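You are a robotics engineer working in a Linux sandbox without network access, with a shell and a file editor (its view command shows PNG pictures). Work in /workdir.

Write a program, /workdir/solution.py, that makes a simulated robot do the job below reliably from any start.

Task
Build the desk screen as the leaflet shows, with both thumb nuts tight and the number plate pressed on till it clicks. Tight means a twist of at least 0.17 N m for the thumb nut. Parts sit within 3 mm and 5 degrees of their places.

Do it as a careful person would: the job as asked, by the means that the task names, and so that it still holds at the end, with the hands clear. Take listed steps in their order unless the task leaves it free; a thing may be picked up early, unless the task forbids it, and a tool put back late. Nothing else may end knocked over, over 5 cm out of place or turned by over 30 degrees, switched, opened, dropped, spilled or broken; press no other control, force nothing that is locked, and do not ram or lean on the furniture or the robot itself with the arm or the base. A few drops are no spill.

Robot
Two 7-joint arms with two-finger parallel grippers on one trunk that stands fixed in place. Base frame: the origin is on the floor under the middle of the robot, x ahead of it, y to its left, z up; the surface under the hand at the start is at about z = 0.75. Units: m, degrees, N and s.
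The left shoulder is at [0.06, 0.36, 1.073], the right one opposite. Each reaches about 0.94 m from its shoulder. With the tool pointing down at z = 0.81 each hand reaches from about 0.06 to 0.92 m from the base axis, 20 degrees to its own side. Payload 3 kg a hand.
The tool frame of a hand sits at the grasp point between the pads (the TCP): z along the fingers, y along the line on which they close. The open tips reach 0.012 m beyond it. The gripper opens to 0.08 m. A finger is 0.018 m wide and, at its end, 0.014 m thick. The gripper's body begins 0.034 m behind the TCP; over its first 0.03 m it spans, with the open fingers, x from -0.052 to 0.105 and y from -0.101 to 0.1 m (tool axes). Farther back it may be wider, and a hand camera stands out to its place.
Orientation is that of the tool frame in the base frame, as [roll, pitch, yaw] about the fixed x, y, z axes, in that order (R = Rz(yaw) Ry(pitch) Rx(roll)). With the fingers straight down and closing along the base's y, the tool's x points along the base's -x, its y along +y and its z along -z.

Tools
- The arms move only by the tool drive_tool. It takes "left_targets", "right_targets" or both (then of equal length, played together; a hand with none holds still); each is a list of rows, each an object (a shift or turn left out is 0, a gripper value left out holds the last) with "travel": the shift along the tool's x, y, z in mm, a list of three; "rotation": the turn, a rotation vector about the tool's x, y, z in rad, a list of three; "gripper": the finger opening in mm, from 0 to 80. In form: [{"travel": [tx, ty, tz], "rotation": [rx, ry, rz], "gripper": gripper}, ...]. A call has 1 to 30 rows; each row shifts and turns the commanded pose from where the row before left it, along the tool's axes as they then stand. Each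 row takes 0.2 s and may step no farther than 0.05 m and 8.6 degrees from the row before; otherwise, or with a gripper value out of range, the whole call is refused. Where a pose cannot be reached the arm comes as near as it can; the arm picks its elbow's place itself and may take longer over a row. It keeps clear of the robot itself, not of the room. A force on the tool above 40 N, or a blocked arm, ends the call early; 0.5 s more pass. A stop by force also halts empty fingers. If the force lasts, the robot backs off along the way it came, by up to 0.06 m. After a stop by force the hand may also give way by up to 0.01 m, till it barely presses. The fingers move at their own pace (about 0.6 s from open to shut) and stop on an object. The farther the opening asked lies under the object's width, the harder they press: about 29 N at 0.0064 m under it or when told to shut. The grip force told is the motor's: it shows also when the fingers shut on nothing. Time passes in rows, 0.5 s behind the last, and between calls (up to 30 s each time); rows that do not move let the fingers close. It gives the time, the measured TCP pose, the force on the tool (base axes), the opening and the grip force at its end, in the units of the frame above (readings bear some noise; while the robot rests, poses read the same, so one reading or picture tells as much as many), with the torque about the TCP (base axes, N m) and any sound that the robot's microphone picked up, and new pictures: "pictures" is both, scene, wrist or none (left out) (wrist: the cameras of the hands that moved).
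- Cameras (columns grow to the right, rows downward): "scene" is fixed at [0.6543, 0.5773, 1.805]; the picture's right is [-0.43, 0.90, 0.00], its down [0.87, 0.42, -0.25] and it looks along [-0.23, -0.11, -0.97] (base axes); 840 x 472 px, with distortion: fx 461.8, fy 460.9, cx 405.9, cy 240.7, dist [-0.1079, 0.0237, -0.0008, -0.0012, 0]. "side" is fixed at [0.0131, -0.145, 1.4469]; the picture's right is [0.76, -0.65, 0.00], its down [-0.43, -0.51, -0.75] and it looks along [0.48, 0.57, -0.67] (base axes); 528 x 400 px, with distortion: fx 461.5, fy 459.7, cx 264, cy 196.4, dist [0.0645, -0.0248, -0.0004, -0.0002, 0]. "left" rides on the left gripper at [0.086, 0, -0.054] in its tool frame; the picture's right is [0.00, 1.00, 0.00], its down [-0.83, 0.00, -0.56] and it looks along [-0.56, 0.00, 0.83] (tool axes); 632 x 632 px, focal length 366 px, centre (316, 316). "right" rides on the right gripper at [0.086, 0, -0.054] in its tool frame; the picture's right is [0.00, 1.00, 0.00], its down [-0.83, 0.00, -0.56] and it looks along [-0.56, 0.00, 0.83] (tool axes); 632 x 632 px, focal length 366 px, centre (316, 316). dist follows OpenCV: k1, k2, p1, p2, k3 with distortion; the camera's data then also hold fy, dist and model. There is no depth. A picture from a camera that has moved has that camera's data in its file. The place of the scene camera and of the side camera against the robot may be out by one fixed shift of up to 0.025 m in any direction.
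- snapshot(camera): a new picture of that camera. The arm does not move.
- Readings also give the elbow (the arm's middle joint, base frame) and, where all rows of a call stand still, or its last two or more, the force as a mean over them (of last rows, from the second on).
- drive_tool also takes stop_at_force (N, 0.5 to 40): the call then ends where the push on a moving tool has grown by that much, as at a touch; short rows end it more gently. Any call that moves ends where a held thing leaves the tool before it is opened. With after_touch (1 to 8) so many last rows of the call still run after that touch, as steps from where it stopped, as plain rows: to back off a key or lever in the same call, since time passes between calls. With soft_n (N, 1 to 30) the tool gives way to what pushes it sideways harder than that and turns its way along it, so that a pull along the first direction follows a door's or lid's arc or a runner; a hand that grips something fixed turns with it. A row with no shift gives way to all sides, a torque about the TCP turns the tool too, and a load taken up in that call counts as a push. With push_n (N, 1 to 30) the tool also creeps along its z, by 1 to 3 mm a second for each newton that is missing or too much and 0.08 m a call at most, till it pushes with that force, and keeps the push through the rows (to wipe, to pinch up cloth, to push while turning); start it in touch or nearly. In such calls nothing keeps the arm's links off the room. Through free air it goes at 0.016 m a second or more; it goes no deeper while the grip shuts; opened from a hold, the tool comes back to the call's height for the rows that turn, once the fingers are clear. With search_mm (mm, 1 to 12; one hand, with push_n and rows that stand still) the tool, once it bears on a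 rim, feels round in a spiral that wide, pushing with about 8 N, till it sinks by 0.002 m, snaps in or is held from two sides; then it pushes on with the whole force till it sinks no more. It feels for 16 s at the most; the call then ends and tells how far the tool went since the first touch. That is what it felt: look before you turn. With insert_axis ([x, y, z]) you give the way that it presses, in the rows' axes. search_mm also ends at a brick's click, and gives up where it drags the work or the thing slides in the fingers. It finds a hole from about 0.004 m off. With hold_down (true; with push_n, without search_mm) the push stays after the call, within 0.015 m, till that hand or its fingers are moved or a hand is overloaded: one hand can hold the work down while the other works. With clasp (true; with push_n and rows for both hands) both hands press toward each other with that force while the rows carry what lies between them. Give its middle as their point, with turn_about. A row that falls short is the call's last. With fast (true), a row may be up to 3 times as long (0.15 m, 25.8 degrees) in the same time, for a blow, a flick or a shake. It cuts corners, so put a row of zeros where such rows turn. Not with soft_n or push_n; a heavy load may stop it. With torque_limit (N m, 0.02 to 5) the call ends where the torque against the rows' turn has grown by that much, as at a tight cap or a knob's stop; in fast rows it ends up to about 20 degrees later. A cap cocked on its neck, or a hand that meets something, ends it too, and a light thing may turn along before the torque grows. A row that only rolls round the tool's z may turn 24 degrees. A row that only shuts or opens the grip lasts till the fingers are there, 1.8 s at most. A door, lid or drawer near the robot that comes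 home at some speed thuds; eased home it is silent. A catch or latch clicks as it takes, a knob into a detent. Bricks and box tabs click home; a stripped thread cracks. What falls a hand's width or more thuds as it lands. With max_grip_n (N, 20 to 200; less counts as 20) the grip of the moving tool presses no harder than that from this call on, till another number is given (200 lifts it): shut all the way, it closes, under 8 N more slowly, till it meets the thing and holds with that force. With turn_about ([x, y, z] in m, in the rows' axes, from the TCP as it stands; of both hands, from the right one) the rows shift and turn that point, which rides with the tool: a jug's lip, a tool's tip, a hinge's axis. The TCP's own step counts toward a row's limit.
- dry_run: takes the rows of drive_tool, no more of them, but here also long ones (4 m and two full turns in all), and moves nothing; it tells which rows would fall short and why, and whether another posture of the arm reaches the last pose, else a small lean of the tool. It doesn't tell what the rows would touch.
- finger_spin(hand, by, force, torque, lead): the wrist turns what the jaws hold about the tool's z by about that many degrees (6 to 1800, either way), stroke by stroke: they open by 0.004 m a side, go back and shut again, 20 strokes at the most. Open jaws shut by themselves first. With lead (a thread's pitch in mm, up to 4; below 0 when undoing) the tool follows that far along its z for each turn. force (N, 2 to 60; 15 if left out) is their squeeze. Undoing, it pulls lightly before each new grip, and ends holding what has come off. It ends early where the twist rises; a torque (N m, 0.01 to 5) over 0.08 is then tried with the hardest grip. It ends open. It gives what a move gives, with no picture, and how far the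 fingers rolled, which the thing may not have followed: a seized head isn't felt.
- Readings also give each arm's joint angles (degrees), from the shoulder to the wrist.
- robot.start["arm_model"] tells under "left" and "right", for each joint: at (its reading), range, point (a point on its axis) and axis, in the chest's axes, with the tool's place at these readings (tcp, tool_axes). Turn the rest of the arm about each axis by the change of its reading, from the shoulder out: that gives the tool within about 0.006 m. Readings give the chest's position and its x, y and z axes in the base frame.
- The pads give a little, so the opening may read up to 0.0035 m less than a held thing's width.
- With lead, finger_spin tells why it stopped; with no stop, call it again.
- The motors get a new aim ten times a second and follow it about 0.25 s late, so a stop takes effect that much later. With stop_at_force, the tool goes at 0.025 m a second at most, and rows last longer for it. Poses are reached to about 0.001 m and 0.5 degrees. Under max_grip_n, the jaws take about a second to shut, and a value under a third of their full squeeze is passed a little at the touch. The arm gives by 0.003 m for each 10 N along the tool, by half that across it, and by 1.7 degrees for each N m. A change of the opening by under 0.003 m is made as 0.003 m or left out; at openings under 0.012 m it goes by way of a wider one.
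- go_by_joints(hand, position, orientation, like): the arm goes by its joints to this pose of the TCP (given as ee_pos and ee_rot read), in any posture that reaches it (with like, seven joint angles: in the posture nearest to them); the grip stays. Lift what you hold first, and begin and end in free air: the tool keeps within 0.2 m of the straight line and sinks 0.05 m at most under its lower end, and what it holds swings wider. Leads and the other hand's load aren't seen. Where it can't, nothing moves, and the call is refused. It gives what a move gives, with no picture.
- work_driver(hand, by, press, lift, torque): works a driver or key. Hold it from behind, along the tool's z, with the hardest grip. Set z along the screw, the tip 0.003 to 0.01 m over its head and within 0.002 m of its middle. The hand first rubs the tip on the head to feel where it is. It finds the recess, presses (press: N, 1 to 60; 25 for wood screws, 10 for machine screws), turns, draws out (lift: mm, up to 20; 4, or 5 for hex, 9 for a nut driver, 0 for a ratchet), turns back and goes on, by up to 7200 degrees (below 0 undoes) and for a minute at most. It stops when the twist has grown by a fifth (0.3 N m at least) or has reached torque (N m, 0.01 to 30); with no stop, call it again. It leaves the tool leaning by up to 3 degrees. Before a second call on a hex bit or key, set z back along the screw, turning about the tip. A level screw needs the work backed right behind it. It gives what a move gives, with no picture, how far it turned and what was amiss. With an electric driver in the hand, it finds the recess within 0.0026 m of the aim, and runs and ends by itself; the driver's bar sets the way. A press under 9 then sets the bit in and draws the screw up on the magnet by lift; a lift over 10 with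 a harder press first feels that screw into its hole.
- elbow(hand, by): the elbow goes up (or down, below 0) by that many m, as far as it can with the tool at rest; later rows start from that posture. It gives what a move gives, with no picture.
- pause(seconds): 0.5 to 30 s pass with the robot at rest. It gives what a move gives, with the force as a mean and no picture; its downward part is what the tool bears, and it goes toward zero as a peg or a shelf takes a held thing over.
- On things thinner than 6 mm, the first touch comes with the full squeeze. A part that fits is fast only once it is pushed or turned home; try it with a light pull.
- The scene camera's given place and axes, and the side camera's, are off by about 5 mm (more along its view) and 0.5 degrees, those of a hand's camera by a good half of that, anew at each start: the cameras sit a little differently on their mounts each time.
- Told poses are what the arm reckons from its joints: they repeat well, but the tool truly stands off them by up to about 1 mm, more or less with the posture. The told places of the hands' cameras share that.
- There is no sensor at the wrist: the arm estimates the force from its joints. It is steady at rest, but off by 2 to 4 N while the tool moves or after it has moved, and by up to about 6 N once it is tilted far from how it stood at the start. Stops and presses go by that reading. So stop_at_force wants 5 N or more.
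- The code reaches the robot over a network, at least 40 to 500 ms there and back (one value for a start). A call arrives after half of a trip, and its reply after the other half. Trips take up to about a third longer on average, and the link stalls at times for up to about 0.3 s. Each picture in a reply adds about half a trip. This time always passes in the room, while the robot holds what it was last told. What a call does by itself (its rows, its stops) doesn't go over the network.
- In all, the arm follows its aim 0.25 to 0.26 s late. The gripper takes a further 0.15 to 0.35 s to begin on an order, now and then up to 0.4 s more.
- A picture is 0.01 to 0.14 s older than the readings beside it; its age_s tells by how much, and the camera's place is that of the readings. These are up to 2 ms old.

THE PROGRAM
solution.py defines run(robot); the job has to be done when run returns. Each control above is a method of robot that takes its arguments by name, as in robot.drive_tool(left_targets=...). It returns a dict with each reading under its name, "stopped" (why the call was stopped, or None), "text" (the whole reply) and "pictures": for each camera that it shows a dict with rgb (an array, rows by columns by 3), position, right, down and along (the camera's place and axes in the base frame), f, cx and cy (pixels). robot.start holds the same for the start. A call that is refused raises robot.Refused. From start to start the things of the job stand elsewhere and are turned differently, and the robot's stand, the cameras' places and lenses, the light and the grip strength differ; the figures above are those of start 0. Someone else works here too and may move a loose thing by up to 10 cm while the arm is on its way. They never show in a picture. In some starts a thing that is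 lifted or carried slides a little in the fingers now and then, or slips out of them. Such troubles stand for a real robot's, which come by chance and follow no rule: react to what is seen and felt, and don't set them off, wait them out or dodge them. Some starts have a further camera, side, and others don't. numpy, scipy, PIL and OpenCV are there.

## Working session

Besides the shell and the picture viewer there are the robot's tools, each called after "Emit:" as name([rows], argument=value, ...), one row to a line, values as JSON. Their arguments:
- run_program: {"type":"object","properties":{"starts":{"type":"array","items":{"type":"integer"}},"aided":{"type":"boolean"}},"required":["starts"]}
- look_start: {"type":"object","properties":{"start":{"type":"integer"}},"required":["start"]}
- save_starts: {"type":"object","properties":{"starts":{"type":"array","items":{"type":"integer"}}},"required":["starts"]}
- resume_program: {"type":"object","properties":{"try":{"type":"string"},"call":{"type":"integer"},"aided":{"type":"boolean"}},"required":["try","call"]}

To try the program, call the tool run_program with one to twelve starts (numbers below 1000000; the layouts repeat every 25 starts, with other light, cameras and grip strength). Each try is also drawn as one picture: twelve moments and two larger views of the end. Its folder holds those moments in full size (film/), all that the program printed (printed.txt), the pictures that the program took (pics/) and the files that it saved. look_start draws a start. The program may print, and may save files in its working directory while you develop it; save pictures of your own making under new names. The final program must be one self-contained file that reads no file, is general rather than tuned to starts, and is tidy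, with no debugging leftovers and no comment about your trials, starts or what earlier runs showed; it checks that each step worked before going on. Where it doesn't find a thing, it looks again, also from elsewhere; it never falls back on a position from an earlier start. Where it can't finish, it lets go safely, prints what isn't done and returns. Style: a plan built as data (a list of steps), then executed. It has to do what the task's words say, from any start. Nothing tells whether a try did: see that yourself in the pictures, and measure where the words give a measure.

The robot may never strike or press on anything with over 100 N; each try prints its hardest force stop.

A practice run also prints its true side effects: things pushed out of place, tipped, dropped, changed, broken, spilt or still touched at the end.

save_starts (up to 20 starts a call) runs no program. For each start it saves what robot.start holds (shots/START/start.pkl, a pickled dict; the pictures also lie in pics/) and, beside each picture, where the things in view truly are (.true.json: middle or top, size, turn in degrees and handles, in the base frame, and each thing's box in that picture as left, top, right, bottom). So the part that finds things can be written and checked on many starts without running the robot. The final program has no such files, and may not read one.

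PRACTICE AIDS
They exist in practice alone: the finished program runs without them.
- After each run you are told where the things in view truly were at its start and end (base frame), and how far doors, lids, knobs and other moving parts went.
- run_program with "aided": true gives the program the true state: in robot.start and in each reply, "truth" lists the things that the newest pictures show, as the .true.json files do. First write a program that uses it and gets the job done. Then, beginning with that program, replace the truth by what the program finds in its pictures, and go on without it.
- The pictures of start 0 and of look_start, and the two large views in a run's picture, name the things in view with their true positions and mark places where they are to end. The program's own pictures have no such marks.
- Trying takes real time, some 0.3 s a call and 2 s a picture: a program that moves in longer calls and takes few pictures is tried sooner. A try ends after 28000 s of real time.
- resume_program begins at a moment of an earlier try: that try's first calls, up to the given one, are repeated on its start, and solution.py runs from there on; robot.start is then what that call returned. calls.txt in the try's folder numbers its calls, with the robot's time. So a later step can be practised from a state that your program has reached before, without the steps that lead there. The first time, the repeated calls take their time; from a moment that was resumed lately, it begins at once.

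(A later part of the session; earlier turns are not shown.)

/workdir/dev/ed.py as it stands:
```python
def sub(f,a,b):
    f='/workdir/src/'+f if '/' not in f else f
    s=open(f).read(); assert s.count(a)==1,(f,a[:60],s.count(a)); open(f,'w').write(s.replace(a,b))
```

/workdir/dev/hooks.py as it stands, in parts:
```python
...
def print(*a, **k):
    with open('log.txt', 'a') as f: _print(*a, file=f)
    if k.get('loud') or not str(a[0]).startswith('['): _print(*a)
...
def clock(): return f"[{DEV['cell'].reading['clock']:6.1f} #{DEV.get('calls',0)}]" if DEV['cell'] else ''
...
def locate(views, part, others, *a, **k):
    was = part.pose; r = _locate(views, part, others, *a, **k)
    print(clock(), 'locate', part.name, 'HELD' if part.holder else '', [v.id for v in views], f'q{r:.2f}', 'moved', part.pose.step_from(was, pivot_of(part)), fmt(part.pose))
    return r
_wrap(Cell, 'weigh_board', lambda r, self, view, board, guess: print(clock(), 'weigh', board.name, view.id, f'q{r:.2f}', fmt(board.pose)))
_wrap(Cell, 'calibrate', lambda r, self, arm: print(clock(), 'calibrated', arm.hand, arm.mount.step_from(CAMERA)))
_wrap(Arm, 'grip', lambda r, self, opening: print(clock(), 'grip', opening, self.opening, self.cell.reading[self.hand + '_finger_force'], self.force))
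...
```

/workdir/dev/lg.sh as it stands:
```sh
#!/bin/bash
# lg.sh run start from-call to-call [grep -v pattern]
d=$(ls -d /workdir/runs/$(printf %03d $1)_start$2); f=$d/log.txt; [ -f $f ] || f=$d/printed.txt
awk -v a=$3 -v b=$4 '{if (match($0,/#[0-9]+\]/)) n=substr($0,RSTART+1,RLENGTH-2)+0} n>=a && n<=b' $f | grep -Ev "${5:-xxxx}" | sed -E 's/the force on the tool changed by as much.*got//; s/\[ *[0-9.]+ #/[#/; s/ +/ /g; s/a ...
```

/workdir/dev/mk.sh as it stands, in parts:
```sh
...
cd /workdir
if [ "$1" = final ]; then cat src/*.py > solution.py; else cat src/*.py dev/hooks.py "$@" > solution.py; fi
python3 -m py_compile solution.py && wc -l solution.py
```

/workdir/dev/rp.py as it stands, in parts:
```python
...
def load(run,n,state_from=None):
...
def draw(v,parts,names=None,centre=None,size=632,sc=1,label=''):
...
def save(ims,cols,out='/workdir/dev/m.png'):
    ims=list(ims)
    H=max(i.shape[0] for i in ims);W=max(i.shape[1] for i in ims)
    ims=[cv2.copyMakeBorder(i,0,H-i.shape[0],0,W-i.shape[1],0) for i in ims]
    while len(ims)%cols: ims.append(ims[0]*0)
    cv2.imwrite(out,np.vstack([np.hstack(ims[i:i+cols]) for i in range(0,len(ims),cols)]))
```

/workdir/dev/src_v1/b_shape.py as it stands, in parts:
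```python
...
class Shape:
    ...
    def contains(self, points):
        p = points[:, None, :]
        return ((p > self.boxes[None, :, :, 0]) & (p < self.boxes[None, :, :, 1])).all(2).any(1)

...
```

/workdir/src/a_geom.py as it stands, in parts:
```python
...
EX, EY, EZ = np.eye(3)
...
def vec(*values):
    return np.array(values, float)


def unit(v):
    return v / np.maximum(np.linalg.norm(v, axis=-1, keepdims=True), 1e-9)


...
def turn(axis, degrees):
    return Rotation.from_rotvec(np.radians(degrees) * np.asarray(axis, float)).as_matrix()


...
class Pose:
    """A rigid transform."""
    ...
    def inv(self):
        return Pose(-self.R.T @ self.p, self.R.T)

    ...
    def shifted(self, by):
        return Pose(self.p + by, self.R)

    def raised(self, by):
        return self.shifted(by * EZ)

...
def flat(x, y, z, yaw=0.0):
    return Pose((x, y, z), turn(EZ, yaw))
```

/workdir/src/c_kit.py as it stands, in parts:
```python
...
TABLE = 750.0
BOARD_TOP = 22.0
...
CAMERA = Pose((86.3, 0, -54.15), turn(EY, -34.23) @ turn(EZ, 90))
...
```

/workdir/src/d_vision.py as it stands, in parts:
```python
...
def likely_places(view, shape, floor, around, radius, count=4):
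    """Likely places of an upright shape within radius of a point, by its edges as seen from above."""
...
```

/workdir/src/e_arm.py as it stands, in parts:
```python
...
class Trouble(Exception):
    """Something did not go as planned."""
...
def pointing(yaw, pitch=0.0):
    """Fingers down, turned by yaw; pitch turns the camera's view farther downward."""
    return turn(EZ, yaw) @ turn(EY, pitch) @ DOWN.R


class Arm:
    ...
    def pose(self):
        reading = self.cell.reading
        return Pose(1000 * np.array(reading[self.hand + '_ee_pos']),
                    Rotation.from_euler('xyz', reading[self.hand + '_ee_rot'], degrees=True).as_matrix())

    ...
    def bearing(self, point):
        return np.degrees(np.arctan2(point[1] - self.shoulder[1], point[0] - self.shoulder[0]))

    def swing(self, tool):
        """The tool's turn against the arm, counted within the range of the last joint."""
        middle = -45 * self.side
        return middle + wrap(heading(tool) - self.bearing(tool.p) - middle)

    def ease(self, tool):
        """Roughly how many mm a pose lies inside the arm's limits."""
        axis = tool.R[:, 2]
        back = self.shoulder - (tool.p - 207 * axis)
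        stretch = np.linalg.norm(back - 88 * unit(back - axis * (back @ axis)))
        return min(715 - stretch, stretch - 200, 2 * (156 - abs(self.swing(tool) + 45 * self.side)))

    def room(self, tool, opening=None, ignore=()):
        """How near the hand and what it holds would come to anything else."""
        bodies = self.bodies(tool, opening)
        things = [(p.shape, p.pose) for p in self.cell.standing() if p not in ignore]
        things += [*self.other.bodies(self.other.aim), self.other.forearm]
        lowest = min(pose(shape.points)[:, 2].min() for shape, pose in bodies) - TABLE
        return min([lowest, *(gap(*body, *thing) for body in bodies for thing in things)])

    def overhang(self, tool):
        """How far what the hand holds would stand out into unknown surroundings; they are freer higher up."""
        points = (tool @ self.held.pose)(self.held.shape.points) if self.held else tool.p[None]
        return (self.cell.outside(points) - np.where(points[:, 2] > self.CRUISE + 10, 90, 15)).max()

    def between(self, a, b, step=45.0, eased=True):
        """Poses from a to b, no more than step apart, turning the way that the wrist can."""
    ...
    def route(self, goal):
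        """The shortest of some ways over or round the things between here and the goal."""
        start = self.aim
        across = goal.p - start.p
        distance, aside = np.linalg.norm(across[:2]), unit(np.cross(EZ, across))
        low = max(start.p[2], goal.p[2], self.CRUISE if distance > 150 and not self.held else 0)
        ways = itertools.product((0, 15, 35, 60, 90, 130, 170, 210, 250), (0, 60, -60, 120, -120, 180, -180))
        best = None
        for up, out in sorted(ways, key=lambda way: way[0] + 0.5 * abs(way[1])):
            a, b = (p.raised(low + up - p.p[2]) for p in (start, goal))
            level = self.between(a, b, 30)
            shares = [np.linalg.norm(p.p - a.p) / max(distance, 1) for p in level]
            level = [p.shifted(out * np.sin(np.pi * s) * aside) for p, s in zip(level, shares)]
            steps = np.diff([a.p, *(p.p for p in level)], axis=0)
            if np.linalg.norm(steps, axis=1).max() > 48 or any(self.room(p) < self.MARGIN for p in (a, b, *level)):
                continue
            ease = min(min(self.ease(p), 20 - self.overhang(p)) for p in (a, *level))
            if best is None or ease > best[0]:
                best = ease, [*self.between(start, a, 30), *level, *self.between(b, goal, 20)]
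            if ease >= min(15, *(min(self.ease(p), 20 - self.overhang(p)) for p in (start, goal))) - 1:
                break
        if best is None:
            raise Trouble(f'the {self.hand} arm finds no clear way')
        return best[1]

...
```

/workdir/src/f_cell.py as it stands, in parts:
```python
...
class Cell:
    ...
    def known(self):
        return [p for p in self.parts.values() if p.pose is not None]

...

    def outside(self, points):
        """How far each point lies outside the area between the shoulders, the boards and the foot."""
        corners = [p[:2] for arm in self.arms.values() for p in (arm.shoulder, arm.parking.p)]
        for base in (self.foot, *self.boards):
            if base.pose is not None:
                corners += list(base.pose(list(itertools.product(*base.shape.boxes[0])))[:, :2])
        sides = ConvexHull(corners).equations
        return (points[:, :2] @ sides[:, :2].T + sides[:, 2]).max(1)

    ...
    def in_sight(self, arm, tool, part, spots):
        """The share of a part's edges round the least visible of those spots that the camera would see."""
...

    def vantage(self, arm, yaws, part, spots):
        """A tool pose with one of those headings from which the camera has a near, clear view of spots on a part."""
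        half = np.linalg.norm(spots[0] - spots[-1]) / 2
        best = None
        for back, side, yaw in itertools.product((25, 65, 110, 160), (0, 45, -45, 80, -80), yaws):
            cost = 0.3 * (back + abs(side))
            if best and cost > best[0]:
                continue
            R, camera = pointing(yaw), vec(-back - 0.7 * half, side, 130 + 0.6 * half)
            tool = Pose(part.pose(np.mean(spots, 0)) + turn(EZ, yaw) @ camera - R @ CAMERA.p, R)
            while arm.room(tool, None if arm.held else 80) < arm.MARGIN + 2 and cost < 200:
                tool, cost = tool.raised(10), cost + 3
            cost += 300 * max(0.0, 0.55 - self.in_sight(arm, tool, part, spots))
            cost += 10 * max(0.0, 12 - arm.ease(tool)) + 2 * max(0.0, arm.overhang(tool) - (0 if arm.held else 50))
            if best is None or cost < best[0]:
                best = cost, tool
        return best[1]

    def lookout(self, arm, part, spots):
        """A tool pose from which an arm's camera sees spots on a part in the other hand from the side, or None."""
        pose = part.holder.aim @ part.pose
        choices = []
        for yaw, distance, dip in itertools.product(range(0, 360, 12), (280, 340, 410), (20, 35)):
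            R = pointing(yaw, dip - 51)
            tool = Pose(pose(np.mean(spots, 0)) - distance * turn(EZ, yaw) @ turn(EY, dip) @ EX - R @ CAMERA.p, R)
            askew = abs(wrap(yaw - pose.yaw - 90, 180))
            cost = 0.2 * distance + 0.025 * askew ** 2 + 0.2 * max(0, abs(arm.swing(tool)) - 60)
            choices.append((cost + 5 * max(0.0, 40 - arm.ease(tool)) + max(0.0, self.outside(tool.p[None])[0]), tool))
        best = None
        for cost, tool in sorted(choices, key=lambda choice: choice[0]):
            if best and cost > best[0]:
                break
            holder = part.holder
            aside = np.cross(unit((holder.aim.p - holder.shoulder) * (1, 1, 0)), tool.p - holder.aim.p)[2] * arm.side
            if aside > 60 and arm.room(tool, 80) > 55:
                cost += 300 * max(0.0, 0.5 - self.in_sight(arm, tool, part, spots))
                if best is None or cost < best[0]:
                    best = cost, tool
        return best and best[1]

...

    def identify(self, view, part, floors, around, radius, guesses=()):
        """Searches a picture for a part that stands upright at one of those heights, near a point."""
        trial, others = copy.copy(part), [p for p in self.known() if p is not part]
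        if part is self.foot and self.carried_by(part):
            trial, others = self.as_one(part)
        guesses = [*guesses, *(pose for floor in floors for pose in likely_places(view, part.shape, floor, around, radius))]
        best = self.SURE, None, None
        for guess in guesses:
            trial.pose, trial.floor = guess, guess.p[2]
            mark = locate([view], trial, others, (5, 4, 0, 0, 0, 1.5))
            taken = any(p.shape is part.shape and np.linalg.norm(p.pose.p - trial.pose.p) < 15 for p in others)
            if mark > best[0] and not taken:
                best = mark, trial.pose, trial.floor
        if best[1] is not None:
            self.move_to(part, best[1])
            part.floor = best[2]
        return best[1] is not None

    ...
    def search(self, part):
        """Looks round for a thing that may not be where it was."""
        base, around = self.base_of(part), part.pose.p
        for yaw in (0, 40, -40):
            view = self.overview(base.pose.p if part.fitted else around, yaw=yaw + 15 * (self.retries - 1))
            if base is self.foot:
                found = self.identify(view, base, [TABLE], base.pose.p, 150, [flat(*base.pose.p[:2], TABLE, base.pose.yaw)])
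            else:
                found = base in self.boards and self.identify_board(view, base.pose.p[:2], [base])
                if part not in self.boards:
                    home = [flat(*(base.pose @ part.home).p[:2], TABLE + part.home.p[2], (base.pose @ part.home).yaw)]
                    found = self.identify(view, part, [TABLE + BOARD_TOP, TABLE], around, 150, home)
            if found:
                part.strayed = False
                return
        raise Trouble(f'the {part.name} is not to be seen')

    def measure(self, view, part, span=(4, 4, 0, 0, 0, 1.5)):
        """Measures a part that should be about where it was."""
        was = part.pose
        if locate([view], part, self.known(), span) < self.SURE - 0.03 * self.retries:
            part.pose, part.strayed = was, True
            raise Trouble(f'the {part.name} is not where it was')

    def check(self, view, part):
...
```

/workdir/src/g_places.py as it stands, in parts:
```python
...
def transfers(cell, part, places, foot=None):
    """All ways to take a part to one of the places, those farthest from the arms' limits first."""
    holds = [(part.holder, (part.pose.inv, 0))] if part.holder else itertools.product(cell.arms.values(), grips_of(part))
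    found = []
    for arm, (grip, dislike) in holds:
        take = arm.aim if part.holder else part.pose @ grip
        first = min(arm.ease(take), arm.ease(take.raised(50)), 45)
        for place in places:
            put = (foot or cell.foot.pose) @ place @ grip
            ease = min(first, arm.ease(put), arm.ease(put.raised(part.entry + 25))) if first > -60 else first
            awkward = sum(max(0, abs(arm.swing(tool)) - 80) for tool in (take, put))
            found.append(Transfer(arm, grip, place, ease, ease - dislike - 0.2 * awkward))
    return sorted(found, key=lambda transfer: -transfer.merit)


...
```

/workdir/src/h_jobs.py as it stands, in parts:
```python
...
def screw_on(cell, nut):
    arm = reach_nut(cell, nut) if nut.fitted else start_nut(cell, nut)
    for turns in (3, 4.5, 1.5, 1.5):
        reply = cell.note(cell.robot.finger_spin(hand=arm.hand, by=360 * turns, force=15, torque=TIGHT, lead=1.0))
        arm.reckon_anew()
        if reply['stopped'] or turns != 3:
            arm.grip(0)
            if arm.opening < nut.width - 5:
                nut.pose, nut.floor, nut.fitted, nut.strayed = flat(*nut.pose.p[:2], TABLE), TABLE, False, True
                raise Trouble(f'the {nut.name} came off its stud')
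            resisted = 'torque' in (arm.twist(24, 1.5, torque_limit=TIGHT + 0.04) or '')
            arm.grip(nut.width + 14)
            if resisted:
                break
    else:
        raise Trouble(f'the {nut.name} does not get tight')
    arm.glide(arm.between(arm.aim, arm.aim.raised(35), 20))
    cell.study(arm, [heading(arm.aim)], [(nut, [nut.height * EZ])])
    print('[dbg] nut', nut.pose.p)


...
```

```bash
cd /workdir; for s in 1 4 8; do echo == $s; grep -E "dbg|twist|rolled|heard|LOWERED" runs/017_start$s/log.txt | sed -E "s/\('[lr]', array.*//; s/ +/ /g" | cut -c1-150; done
```

```text
== 1
[ 127.9 #37] LOWERED first post [ 0.74 0.27 1.07 -0.08 -0.07 -0.22] [ 1.2 -1.4 2.8]
[ 188.5 #59] LOWERED second post [-0.39 -0.01 -0.05 -0. -0.05 -0.01] [0.2 1.3 1.8]
[ 266.4 #83] LOWERED pin board [-0.47 0.25 0.5 0.1 0. -0.08] [ 0.5 -0.8 0.5]
[dbg] height pin board 0.78 [0. 0. 0. 0. 0. 0.]
[ 348.1 #109] LOWERED joining rail [-0.49 -0.15 0.53 0. -0.13 0.05] [ 0.3 -0.5 1.4]
[dbg] height joining rail 0.89 [0. 0. 0. 0. 0. 0.]
[ 428.9 #136] LOWERED frosted pane [ 0.11 0. -0.4 -0. -0.1 -0.03] [0.6 0.5 2.7]
[dbg] height frosted pane 0.79 [0. 0. 0. 0. 0. 0.]
[ 511.4 #165] LOWERED top rail [-0.11 -0.01 -1.26 -0.19 0.08 -0.14] [ 0.1 -1.3 6.7]
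[dbg] height top rail 0.9 [0. 0. 0. 0. 0. 0.]
[dbg] nut height 6.261579821865098
[ 582.2 #187] twist (270,) {'push_n': 4} None -151.1 [ 22 -56 -49 165 -43 67 -142]
[dbg] nut height after 5.661579821864962
[ 646.3 #188] TEXT fingers rolled: 960.0 | strokes: 6
[ 710.5 #189] TEXT fingers rolled: 900.0 | strokes: 6
[ 717.8 #191] twist (24, 1.5) {'torque_limit': 0.32} None 124.5 [ 43 -87 -65 162 -65 94 -209]
[ 745.5 #193] TEXT fingers rolled: 58.0 | strokes: 2 | stopped: the twist at the wrist rose to the torque asked for
[ 748.2 #195] twist (24, 1.5) {'torque_limit': 0.32} stopped in row 3 (left hand): the torque grew by the amount asked; the -61.7 [ 17 -52 -46 166 -39
[dbg] nut [334.53 483.08 967.91]
[dbg] nut height 6.928179343900865
[ 807.6 #213] twist (270,) {'push_n': 4} None -175.2 [ 1 7 -1 123 0 50 -176]
[dbg] nut height after 6.028179343900888
[ 871.6 #214] TEXT fingers rolled: 910.0 | strokes: 6
[ 936.0 #215] TEXT fingers rolled: 900.0 | strokes: 6
[ 941.3 #217] twist (24, 1.5) {'torque_limit': 0.32} None 150.6 [ -11 7 12 123 -3 50 -207]
[ 980.6 #219] TEXT fingers rolled: 185.0 | strokes: 4 | stopped: the twist at the wrist rose to the torque asked for
[ 983.3 #221] twist (24, 1.5) {'torque_limit': 0.32} stopped in row 3 (left hand): the torque grew by the amount asked; the -38.5 [ -2 7 2 123 -1 50 -
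[dbg] nut [616.32 359.1 967.87]
[1050.5 #244] LOWERED number plate [ 0.23 0.08 1.82 0. 0.19 -0.3 ] [-1.1 -0.5 2.2]
[1054.4 #245] TEXT heard: snap 
[dbg] height number plate 0.71 [0. 0. 0. 0. 0. 0.]
== 4
[ 121.6 #35] LOWERED first post [-1.52 0.07 0.54 0.09 0.45 -0.02] [1.3 2. 1.8]
[ 186.1 #60] LOWERED second post [ 1.27 0.06 0.88 0.03 -0.06 -0.19] [-0.3 2.4 -0.5]
[ 265.9 #86] LOWERED pin board [-0.89 -0.17 0.11 -0.1 0.12 0.27] [-1.4 2.2 1.3]
[dbg] height pin board 0.86 [0. 0. 0. 0. 0. 0.]
[ 364.8 #120] LOWERED joining rail [-0.17 -0.26 0.92 0.1 0.19 -0.07] [0.5 1.8 1.5]
[dbg] height joining rail 0.89 [0. 0. 0. 0. 0. 0.]
[ 443.3 #147] LOWERED frosted pane [-1. 0.04 0.34 -0.1 -0.09 0.02] [-0.4 1.9 -0.1]
[dbg] height frosted pane 0.68 [0. 0. 1. 0. 0. 0.]
[ 521.2 #175] LOWERED top rail [ 0.52 0.04 -1.12 -0.07 -0. 0.02] [-0.8 1.5 3.8]
[dbg] height top rail 0.88 [0. 0. 0. 0. 0. 0.]
[dbg] nut height 10.959481787973573
[dbg] nut height 7.726661774270724
[ 592.7 #201] twist (270,) {'push_n': 4} None -179.2 [ 158 41 -152 165 23 54 -193]
[dbg] nut height after 7.226661774270724
[ 654.6 #202] TEXT fingers rolled: 900.0 | strokes: 6
[ 716.9 #203] TEXT fingers rolled: 890.0 | strokes: 6
[ 722.1 #205] twist (24, 1.5) {'torque_limit': 0.32} None 165.3 [ 158 41 -152 166 24 53 -209]
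[ 761.1 #207] TEXT fingers rolled: 211.0 | strokes: 4 | stopped: the twist at the wrist rose to the torque asked for
[ 763.7 #209] twist (24, 1.5) {'torque_limit': 0.32} stopped in row 4 (left hand): the torque grew by the amount asked; the -51.9 [ 127 64 -122 162 53
[dbg] nut [373.97 337.63 967.96]
[dbg] nut height 6.493169386776799
[ 823.9 #227] twist (270,) {'push_n': 4} None -175.7 [ 46 26 -51 107 23 59 -190]
[dbg] nut height after 6.093169386776708
[ 885.9 #228] TEXT fingers rolled: 900.0 | strokes: 6
[ 948.8 #229] TEXT fingers rolled: 920.0 | strokes: 6
[ 954.0 #231] twist (24, 1.5) {'torque_limit': 0.32} None 139.5 [ -35 22 40 108 -17 56 -209]
[ 993.6 #233] TEXT fingers rolled: 132.0 | strokes: 4 | stopped: the twist at the wrist rose to the torque asked for
[ 996.5 #235] twist (24, 1.5) {'torque_limit': 0.32} stopped in row 3 (left hand): the torque grew by the amount asked; the -77.9 [-15 18 17 108 -7 55
[dbg] nut [680.83 354.96 968.01]
[1065.0 #260] LOWERED number plate [-0.17 -0.26 1.5 0.08 0.11 0.29] [0.9 2. 1.4]
[1068.8 #261] TEXT heard: snap 
[dbg] height number plate 0.84 [0. 0. 0. 0. 0. 0.]
== 8
[ 161.7 #44] LOWERED first post [-0.85 0.28 0.85 0.16 0.35 0.01] [-1.2 0.9 1.3]
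[ 229.2 #70] LOWERED second post [ 1.79 0.08 0.88 0.01 -0.6 0.02] [-0.6 -0.7 1.1]
[ 330.8 #99] LOWERED pin board [ 0.1 -0.12 -0.33 -0.1 0.19 -0.04] [1.2 0.7 0.8]
[dbg] height pin board 0.88 [0. 0. 0. 0. 0. 0.]
[ 409.1 #124] LOWERED joining rail [ 0.57 -0.34 1.92 -0. -0.4 -0.05] [-0.4 -0.2 0.9]
[dbg] height joining rail 0.97 [0. 0. 0. 0. 0. 0.]
[ 496.3 #153] LOWERED frosted pane [ 0.72 0.13 1.01 0. -0.07 0.05] [ 1.6 -0.4 0.4]
[dbg] height frosted pane 0.92 [0. 0. 1. 0. 0. 0.]
[ 581.3 #181] LOWERED top rail [-0.2 0.47 0.85 0.06 0.04 0.17] [0.4 1. 3.2]
[dbg] height top rail 0.91 [0. 0. 0. 0. 0. 0.]
[dbg] nut height 6.180186699644423
[ 649.6 #202] twist (270,) {'push_n': 4} None -37.4 [103 -13 -54 140 -14 49 96]
[dbg] nut height after 5.980186699644378
[ 711.2 #203] TEXT fingers rolled: 900.0 | strokes: 6
[ 772.7 #204] TEXT fingers rolled: 910.0 | strokes: 6
[ 779.5 #206] twist (24, 1.5) {'torque_limit': 0.32} None -71.8 [ 21 -8 27 141 5 46 116]
[ 816.5 #208] TEXT fingers rolled: 164.0 | strokes: 4 | stopped: the twist at the wrist rose to the torque asked for
[ 819.3 #210] twist (24, 1.5) {'torque_limit': 0.32} stopped in row 3 (right hand): the torque grew by the amount asked; th 120.4 [ 33 -8 15 141 3 46 
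[dbg] nut [371.24 -15.12 967.9 ]
[dbg] nut height 7.411129649049371
[ 884.3 #230] twist (270,) {'push_n': 4} None -43.9 [ 48 47 -10 60 8 73 82]
[dbg] nut height after 6.911129649049371
[ 945.7 #231] TEXT fingers rolled: 920.0 | strokes: 6
[1008.2 #232] TEXT fingers rolled: 900.0 | strokes: 6
[1014.0 #234] twist (24, 1.5) {'torque_limit': 0.32} None -88.4 [ 62 51 -35 61 27 76 119]
[1039.9 #236] TEXT fingers rolled: 64.0 | strokes: 3 | stopped: the twist at the wrist rose to the torque asked for
[1042.6 #238] twist (24, 1.5) {'torque_limit': 0.32} stopped in row 3 (right hand): the torque grew by the amount asked; th 7.8 [ 50 47 -15 62 11 72 2
[dbg] nut [634.7 144.87 967.97]
[1132.6 #267] LOWERED number plate [ 0.34 -0.56 2.06 -0.04 -0.2 -0.06] [2.1 0.4 1.1]
[1136.6 #268] TEXT heard: snap 
[dbg] height number plate 0.92 [0. 0. 0. 0. 0. 0.]
```

```bash
cd /workdir; grep -hE "locate (first|second) post  " runs/017_start[148]/log.txt | awk '{for(i=1;i<=NF;i++) if($i ~ /^q/) printf "%s ", substr($i,2)}'; echo; dev/lg.sh 17 1 173 186 "truth|locate foot" | cut -c1-170 | head -12; cat > dev/t3.py <<'EOF'
exec(open('dev/rp.py').read())
ims=[]
for n in (63,65,68):
    v,parts=load('runs/017_start1',n,min(n+1,69))
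    p=parts['first post']
    ims.append(draw(v,parts,['first post'],centre=p.pose((0,0,170)),size=280,sc=1.5))
save(ims,3)
EOF
python3 dev/t3.py
```

```text
0.81 0.79 0.79 0.62 0.66 0.77 0.75 0.81 0.75 0.82 0.75 0.77 0.75 0.79 0.32 0.82 0.80 0.76 0.85 0.78 0.83 0.86 0.30 0.31 0.42 0.37 0.00 0.22 0.89 0.32 0.77 0.57 0.86 0.89 0.87 0.82 0.87 0.66 0.85 0.85 0.59 0.87 0.87 0.74 0.74 0.77 0.83 0.78 0.73 0.75 0.81 0.82 0.85 0.86 0.74 0.70 0.83 0.81 0.83 0.79 0.80 0.77 0.93 0.89 0.82 0.84 0.71 0.74 
[#173] locate first post [65] q0.82 moved [-0.73 -1.27 1.16 -0.1 0.34 -1.24] [337.47 480.88 761.52] y-24.40 t0.17
[#175] locate first thumb nut [66] q0.60 moved [ 0.3 -0.09 0.33 -0. -0. 0. ] [550.3 191.71 772.13] y-3.95 t0.00
[#176] locate first thumb nut [67] q0.65 moved [-0.29 0.34 0.23 0. -0. -0. ] [550.03 192.07 772.36] y-3.95 t0.00
[#178] settle [-0.1 0.39 -0.53]
[#179] feel False miss [ 0.6 0.09 0.27 -0.11 -0.09 -0.05] F [ 0.8 -1.2 2.6] T [0.25, 0.18, 0.04] q [ 12 26 6 132 -7 22 20]
[#180] grip 0 23.900000000000002 45.0 [ 0.6 -1.3 2.6]
[#181] feel False miss [ 0.2 0.09 -0.53 -0.11 -0.09 -0.05] F [-0.1 -2.9 0.9] T [0.39, 0.0, 0.05] q [ 11 22 7 133 -6 25 19]
[#184] locate first thumb nut HELD [68] q0.62 moved [-0.49 -0.02 0.36 0.02 -0.58 0. ] [ 0.84 -0.01 15.82] y180.00 t179.42
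[#184] locate first post [68] q0.80 moved [ 0.29 0.88 0.21 0.2 -0.09 0.27] [338.1 481.56 761.73] y-24.14 t0.10
[#185] settle [ 0.28 -0.26 0.46]
[#186] TEXT stopped in row 2 (left hand): ('l', ([333.7, 484. , 989.8]), ([ 0. , -1. , 2.6]))
[#186] feel True miss [ 0.06 0.02 6.26 -0.13 -0.19 0. ] F [ 0. -1. 2.6] T [0.15, 0.1, -0.01] q [-27 -40 3 168 2 52 93]
```

View /workdir/dev/m.png

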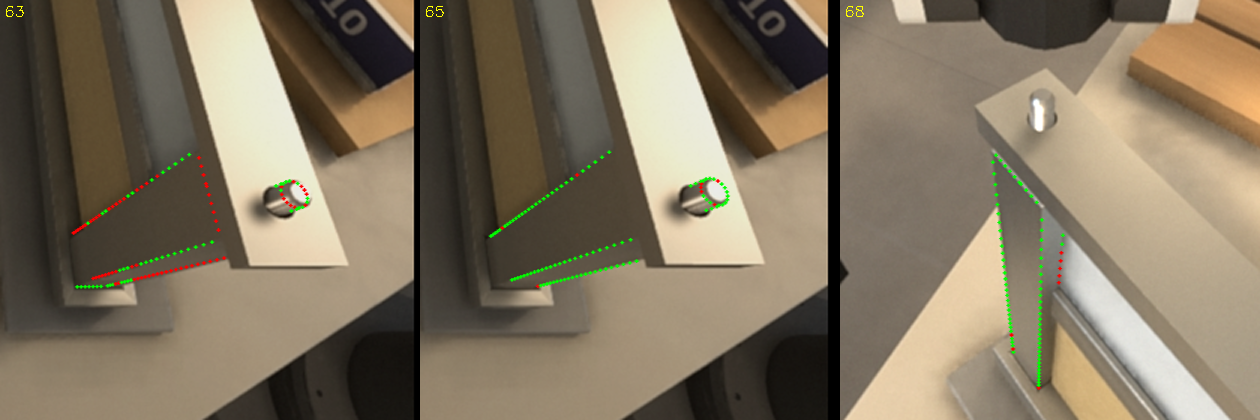

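```bash
cd /workdir; python3 - <<'EOF'
exec(open('/workdir/dev/ed.py').read())
sub('e_arm.py','''    def ease(self, tool):
        """Roughly how many mm a pose lies inside the arm's limits."""
        axis = tool.R[:, 2]
        back = self.shoulder - (tool.p - 207 * axis)
        stretch = np.linalg.norm(back - 88 * unit(back - axis * (back @ axis)))
        return min(715 - stretch, stretch - 200, 2 * (156 - abs(self.swing(tool) + 45 * self.side)))
''','''    def stretch(self, tool):
        """The distance from the shoulder to the wrist."""
        axis = tool.R[:, 2]
        back = self.shoulder - (tool.p - 207 * axis)
        return np.linalg.norm(back - 88 * unit(back - axis * (back @ axis)))

    def ease(self, tool):
        """Roughly how many mm a pose lies inside the arm's limits."""
        stretch = self.stretch(tool)
        return min(715 - stretch, stretch - 200, 2 * (156 - abs(self.swing(tool) + 45 * self.side)))

    def drawn_in(self, tool, most):
        """The pose, moved toward the shoulder till it stretches the arm by no more than most."""
        for _ in range(3):
            tool = tool.shifted(max(0.0, self.stretch(tool) - most) * unit((self.shoulder - tool.p) * (1, 1, 0)))
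        return tool
''')
s=open('src/e_arm.py').read()
a=s.index('        best = None\n        for up, out'); b=s.index("        if best is None:\n            raise Trouble(f'the {self.hand} arm finds")
s=s[:a]+'''        most = max(700.0, self.stretch(start), self.stretch(goal))
        comfort = lambda poses: min(min(self.ease(p), 20 - self.overhang(p)) for p in poses)
        best = None
        for up, out in sorted(ways, key=lambda way: way[0] + 0.5 * abs(way[1])):
            a, b = (p.raised(low + up - p.p[2]) for p in (start, goal))
            level = [a, *self.between(a, b, 30)]
            shares = [np.linalg.norm(p.p - a.p) / max(distance, 1) for p in level]
            level = [self.drawn_in(p.shifted(out * np.sin(np.pi * s) * aside), most) for p, s in zip(level, shares)]
            legs = [[self.drawn_in(p, most) for p in leg] for leg in (self.between(start, a, 30), self.between(b, goal, 20))]
            if np.linalg.norm(np.diff([p.p for p in level], axis=0), axis=1).max() > 48:
                continue
            slanted = [p for leg, end in zip(legs, (start, goal)) for p in leg if np.linalg.norm((p.p - end.p)[:2]) > 3]
            if any(self.room(p) < self.MARGIN for p in level) or any(self.room(p) < 8 for p in slanted):
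                continue
            if best is None or comfort(level) > best[0]:
                best = comfort(level), [*legs[0], *level[1:], *legs[1]]
            if best[0] >= min(15, comfort((start, goal))) - 1:
                break
'''+s[b:]
open('src/e_arm.py','w').write(s)

s=open('src/f_cell.py').read()
a=s.index('    def vantage('); b=s.index('    def lookout(')
s=s[:a]+'''    def vantage(self, arm, yaws, part, spots):
        """A tool pose, if possible with one of those headings, from which the camera sees spots on a part from near by."""
        middle, half = part.pose(np.mean(spots, 0)), np.linalg.norm(spots[0] - spots[-1]) / 2
        stances = [*itertools.product((25, 65, 110, 160), (0, 45, -45, 80, -80), yaws, [0]),
                   *itertools.product((65, 160, 230, 300), [0], arm.bearing(middle) + vec(0, 30, -30, 60, -60), (0, -20))]
        best = None
        for back, side, yaw, pitch in stances:
            cost = 0.3 * (back + abs(side)) + 40 * (yaw not in yaws) + abs(pitch) / 4
            if best and cost > best[0]:
                continue
            R, camera = pointing(yaw, pitch), vec(-back - 0.7 * half, side, max(130, 0.6 * back) + 0.6 * half)
            tool = Pose(middle + turn(EZ, yaw) @ camera - R @ CAMERA.p, R)
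            while arm.room(tool, None if arm.held else 80) < arm.MARGIN + 2 and cost < 200:
                tool, cost = tool.raised(10), cost + 3
            cost += 300 * max(0.0, 0.55 - self.in_sight(arm, tool, part, spots))
            cost += 10 * max(0.0, 12 - arm.ease(tool)) + 2 * max(0.0, arm.overhang(tool) - (0 if arm.held else 50))
            if best is None or cost < best[0]:
                best = cost, tool
        return best[1]

'''+s[b:]
s=s.replace("if aside > 60 and arm.room(tool, 80) > 55:","if aside > 60 and arm.ease(tool) > 5 and arm.room(tool, 80) > 55:")
s=s.replace('''        was = part.pose
        if locate([view], part, self.known(), span) < self.SURE - 0.03 * self.retries:
            part.pose, part.strayed = was, True
            raise Trouble(f'the {part.name} is not where it was')
''','''        was, best = part.pose, (-1.0, None)
        upright = flat(*was.p[:2], part.floor, was.yaw)
        for start in (was, *(upright @ flat(0, 0, z, yaw) for z, yaw in ((0, 0), (1, 1.5), (1, -1.5), (-1, 0)))):
            part.pose = start
            best = max(best, (locate([view], part, self.known(), span), part.pose), key=lambda found: found[0])
            if best[0] > 0.6:
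                break
        part.pose = best[1]
        if best[0] < self.SURE - 0.03 * self.retries:
            part.pose, part.strayed = was, True
            raise Trouble(f'the {part.name} is not where it was')
''')
s=s.replace('''    def identify(self, view, part, floors, around, radius, guesses=()):
        """Searches a picture for a part that stands upright at one of those heights, near a point."""''','''    def identify(self, view, part, floors, around, radius, expected=None):
        """Searches a picture for a part where it is expected, else upright at one of those heights near a point."""''')
s=s.replace('''        guesses = [*guesses, *(pose for floor in floors for pose in likely_places(view, part.shape, floor, around, radius))]
        best = self.SURE, None, None
        for guess in guesses:
            trial.pose, trial.floor = guess, guess.p[2]
            mark = locate([view], trial, others, (5, 4, 0, 0, 0, 1.5))
''','''        guesses = [pose for floor in floors for pose in likely_places(view, part.shape, floor, around, radius)]
        guesses = [pose for pose in guesses if abs(self.ground(pose.p) - pose.p[2]) < 1]
        best = self.SURE, None, None
        for guess in [expected] * bool(expected) + guesses:
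            trial.pose, trial.floor = guess, guess.p[2]
            mark = locate([view], trial, others, (5, 4, 0, 0, 0, 1.5)) + 0.08 * (guess is expected)
''')
s=s.replace("base.pose.p, 150, [flat(*base.pose.p[:2], TABLE, base.pose.yaw)])","base.pose.p, 150, flat(*base.pose.p[:2], TABLE, base.pose.yaw))")
s=s.replace("home = [flat(*(base.pose @ part.home).p[:2], TABLE + part.home.p[2], (base.pose @ part.home).yaw)]","home = flat(*base.pose.p[:2], TABLE, base.pose.yaw) @ part.home")
s=s.replace('''    def outside(self, points):''','''    def ground(self, point):
        """The height of the board or the table under a point."""
        spot = vec(*point[:2], TABLE + BOARD_TOP / 2)[None]
        return TABLE + BOARD_TOP * any(board.shape.contains(board.pose.inv(spot))[0] for board in self.boards)

    def outside(self, points):''')
open('src/f_cell.py','w').write(s)
sub('g_places.py','put.raised(part.entry + 25)','put.raised(part.entry + 40)')
sub('h_jobs.py','''    for turns in (3, 4.5, 1.5, 1.5):''','''    for spin, turns in enumerate((2, 2, 2.5, 1, 1, 1)):''')
sub('h_jobs.py','''        if reply['stopped'] or turns != 3:''','''        if reply['stopped'] or spin >= 2:''')
sub('dev/hooks.py',"lambda r, self, arm: print(clock(), 'calibrated'","lambda r, self, arm: None if getattr(arm, 'said', 0) or setattr(arm, 'said', 1) else print(clock(), 'calibrated'")
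EOF
dev/mk.sh; python3 dev/plan.py 1 3 8 9
```

```text
1704 solution.py
1 [476. 405.] -12 l9/l24 l45 l45 l45 l45 l22/l45 l45 0.2s
    -> [ 0. 15. -6.] l21/l24 l45 l45 l45 l45 l34/l45 l45
3 [452.  82.] 107 r7/r45 l45 l45 l45 r45 r45/r45 r45 0.2s
    -> [ 0.  0. 12.] r32/r45 l45 l45 l45 r45 r45/r45 r45
8 [533.  94.] -143 r-17/r45 l45 l45 l45 r45 r-25/r45 l45 1.0s
    -> [-30. -30. -12.] r30/r45 l45 l45 l45 r45 r22/r45 l45
9 [747. -42.] -32 l45/r-60 l31 l38 l44 r26 l45/r-66 r24 0.8s
    -> [-45.   0. -24.] r45/r35 l31 l38 l44 r45 l45/r30 r45
```

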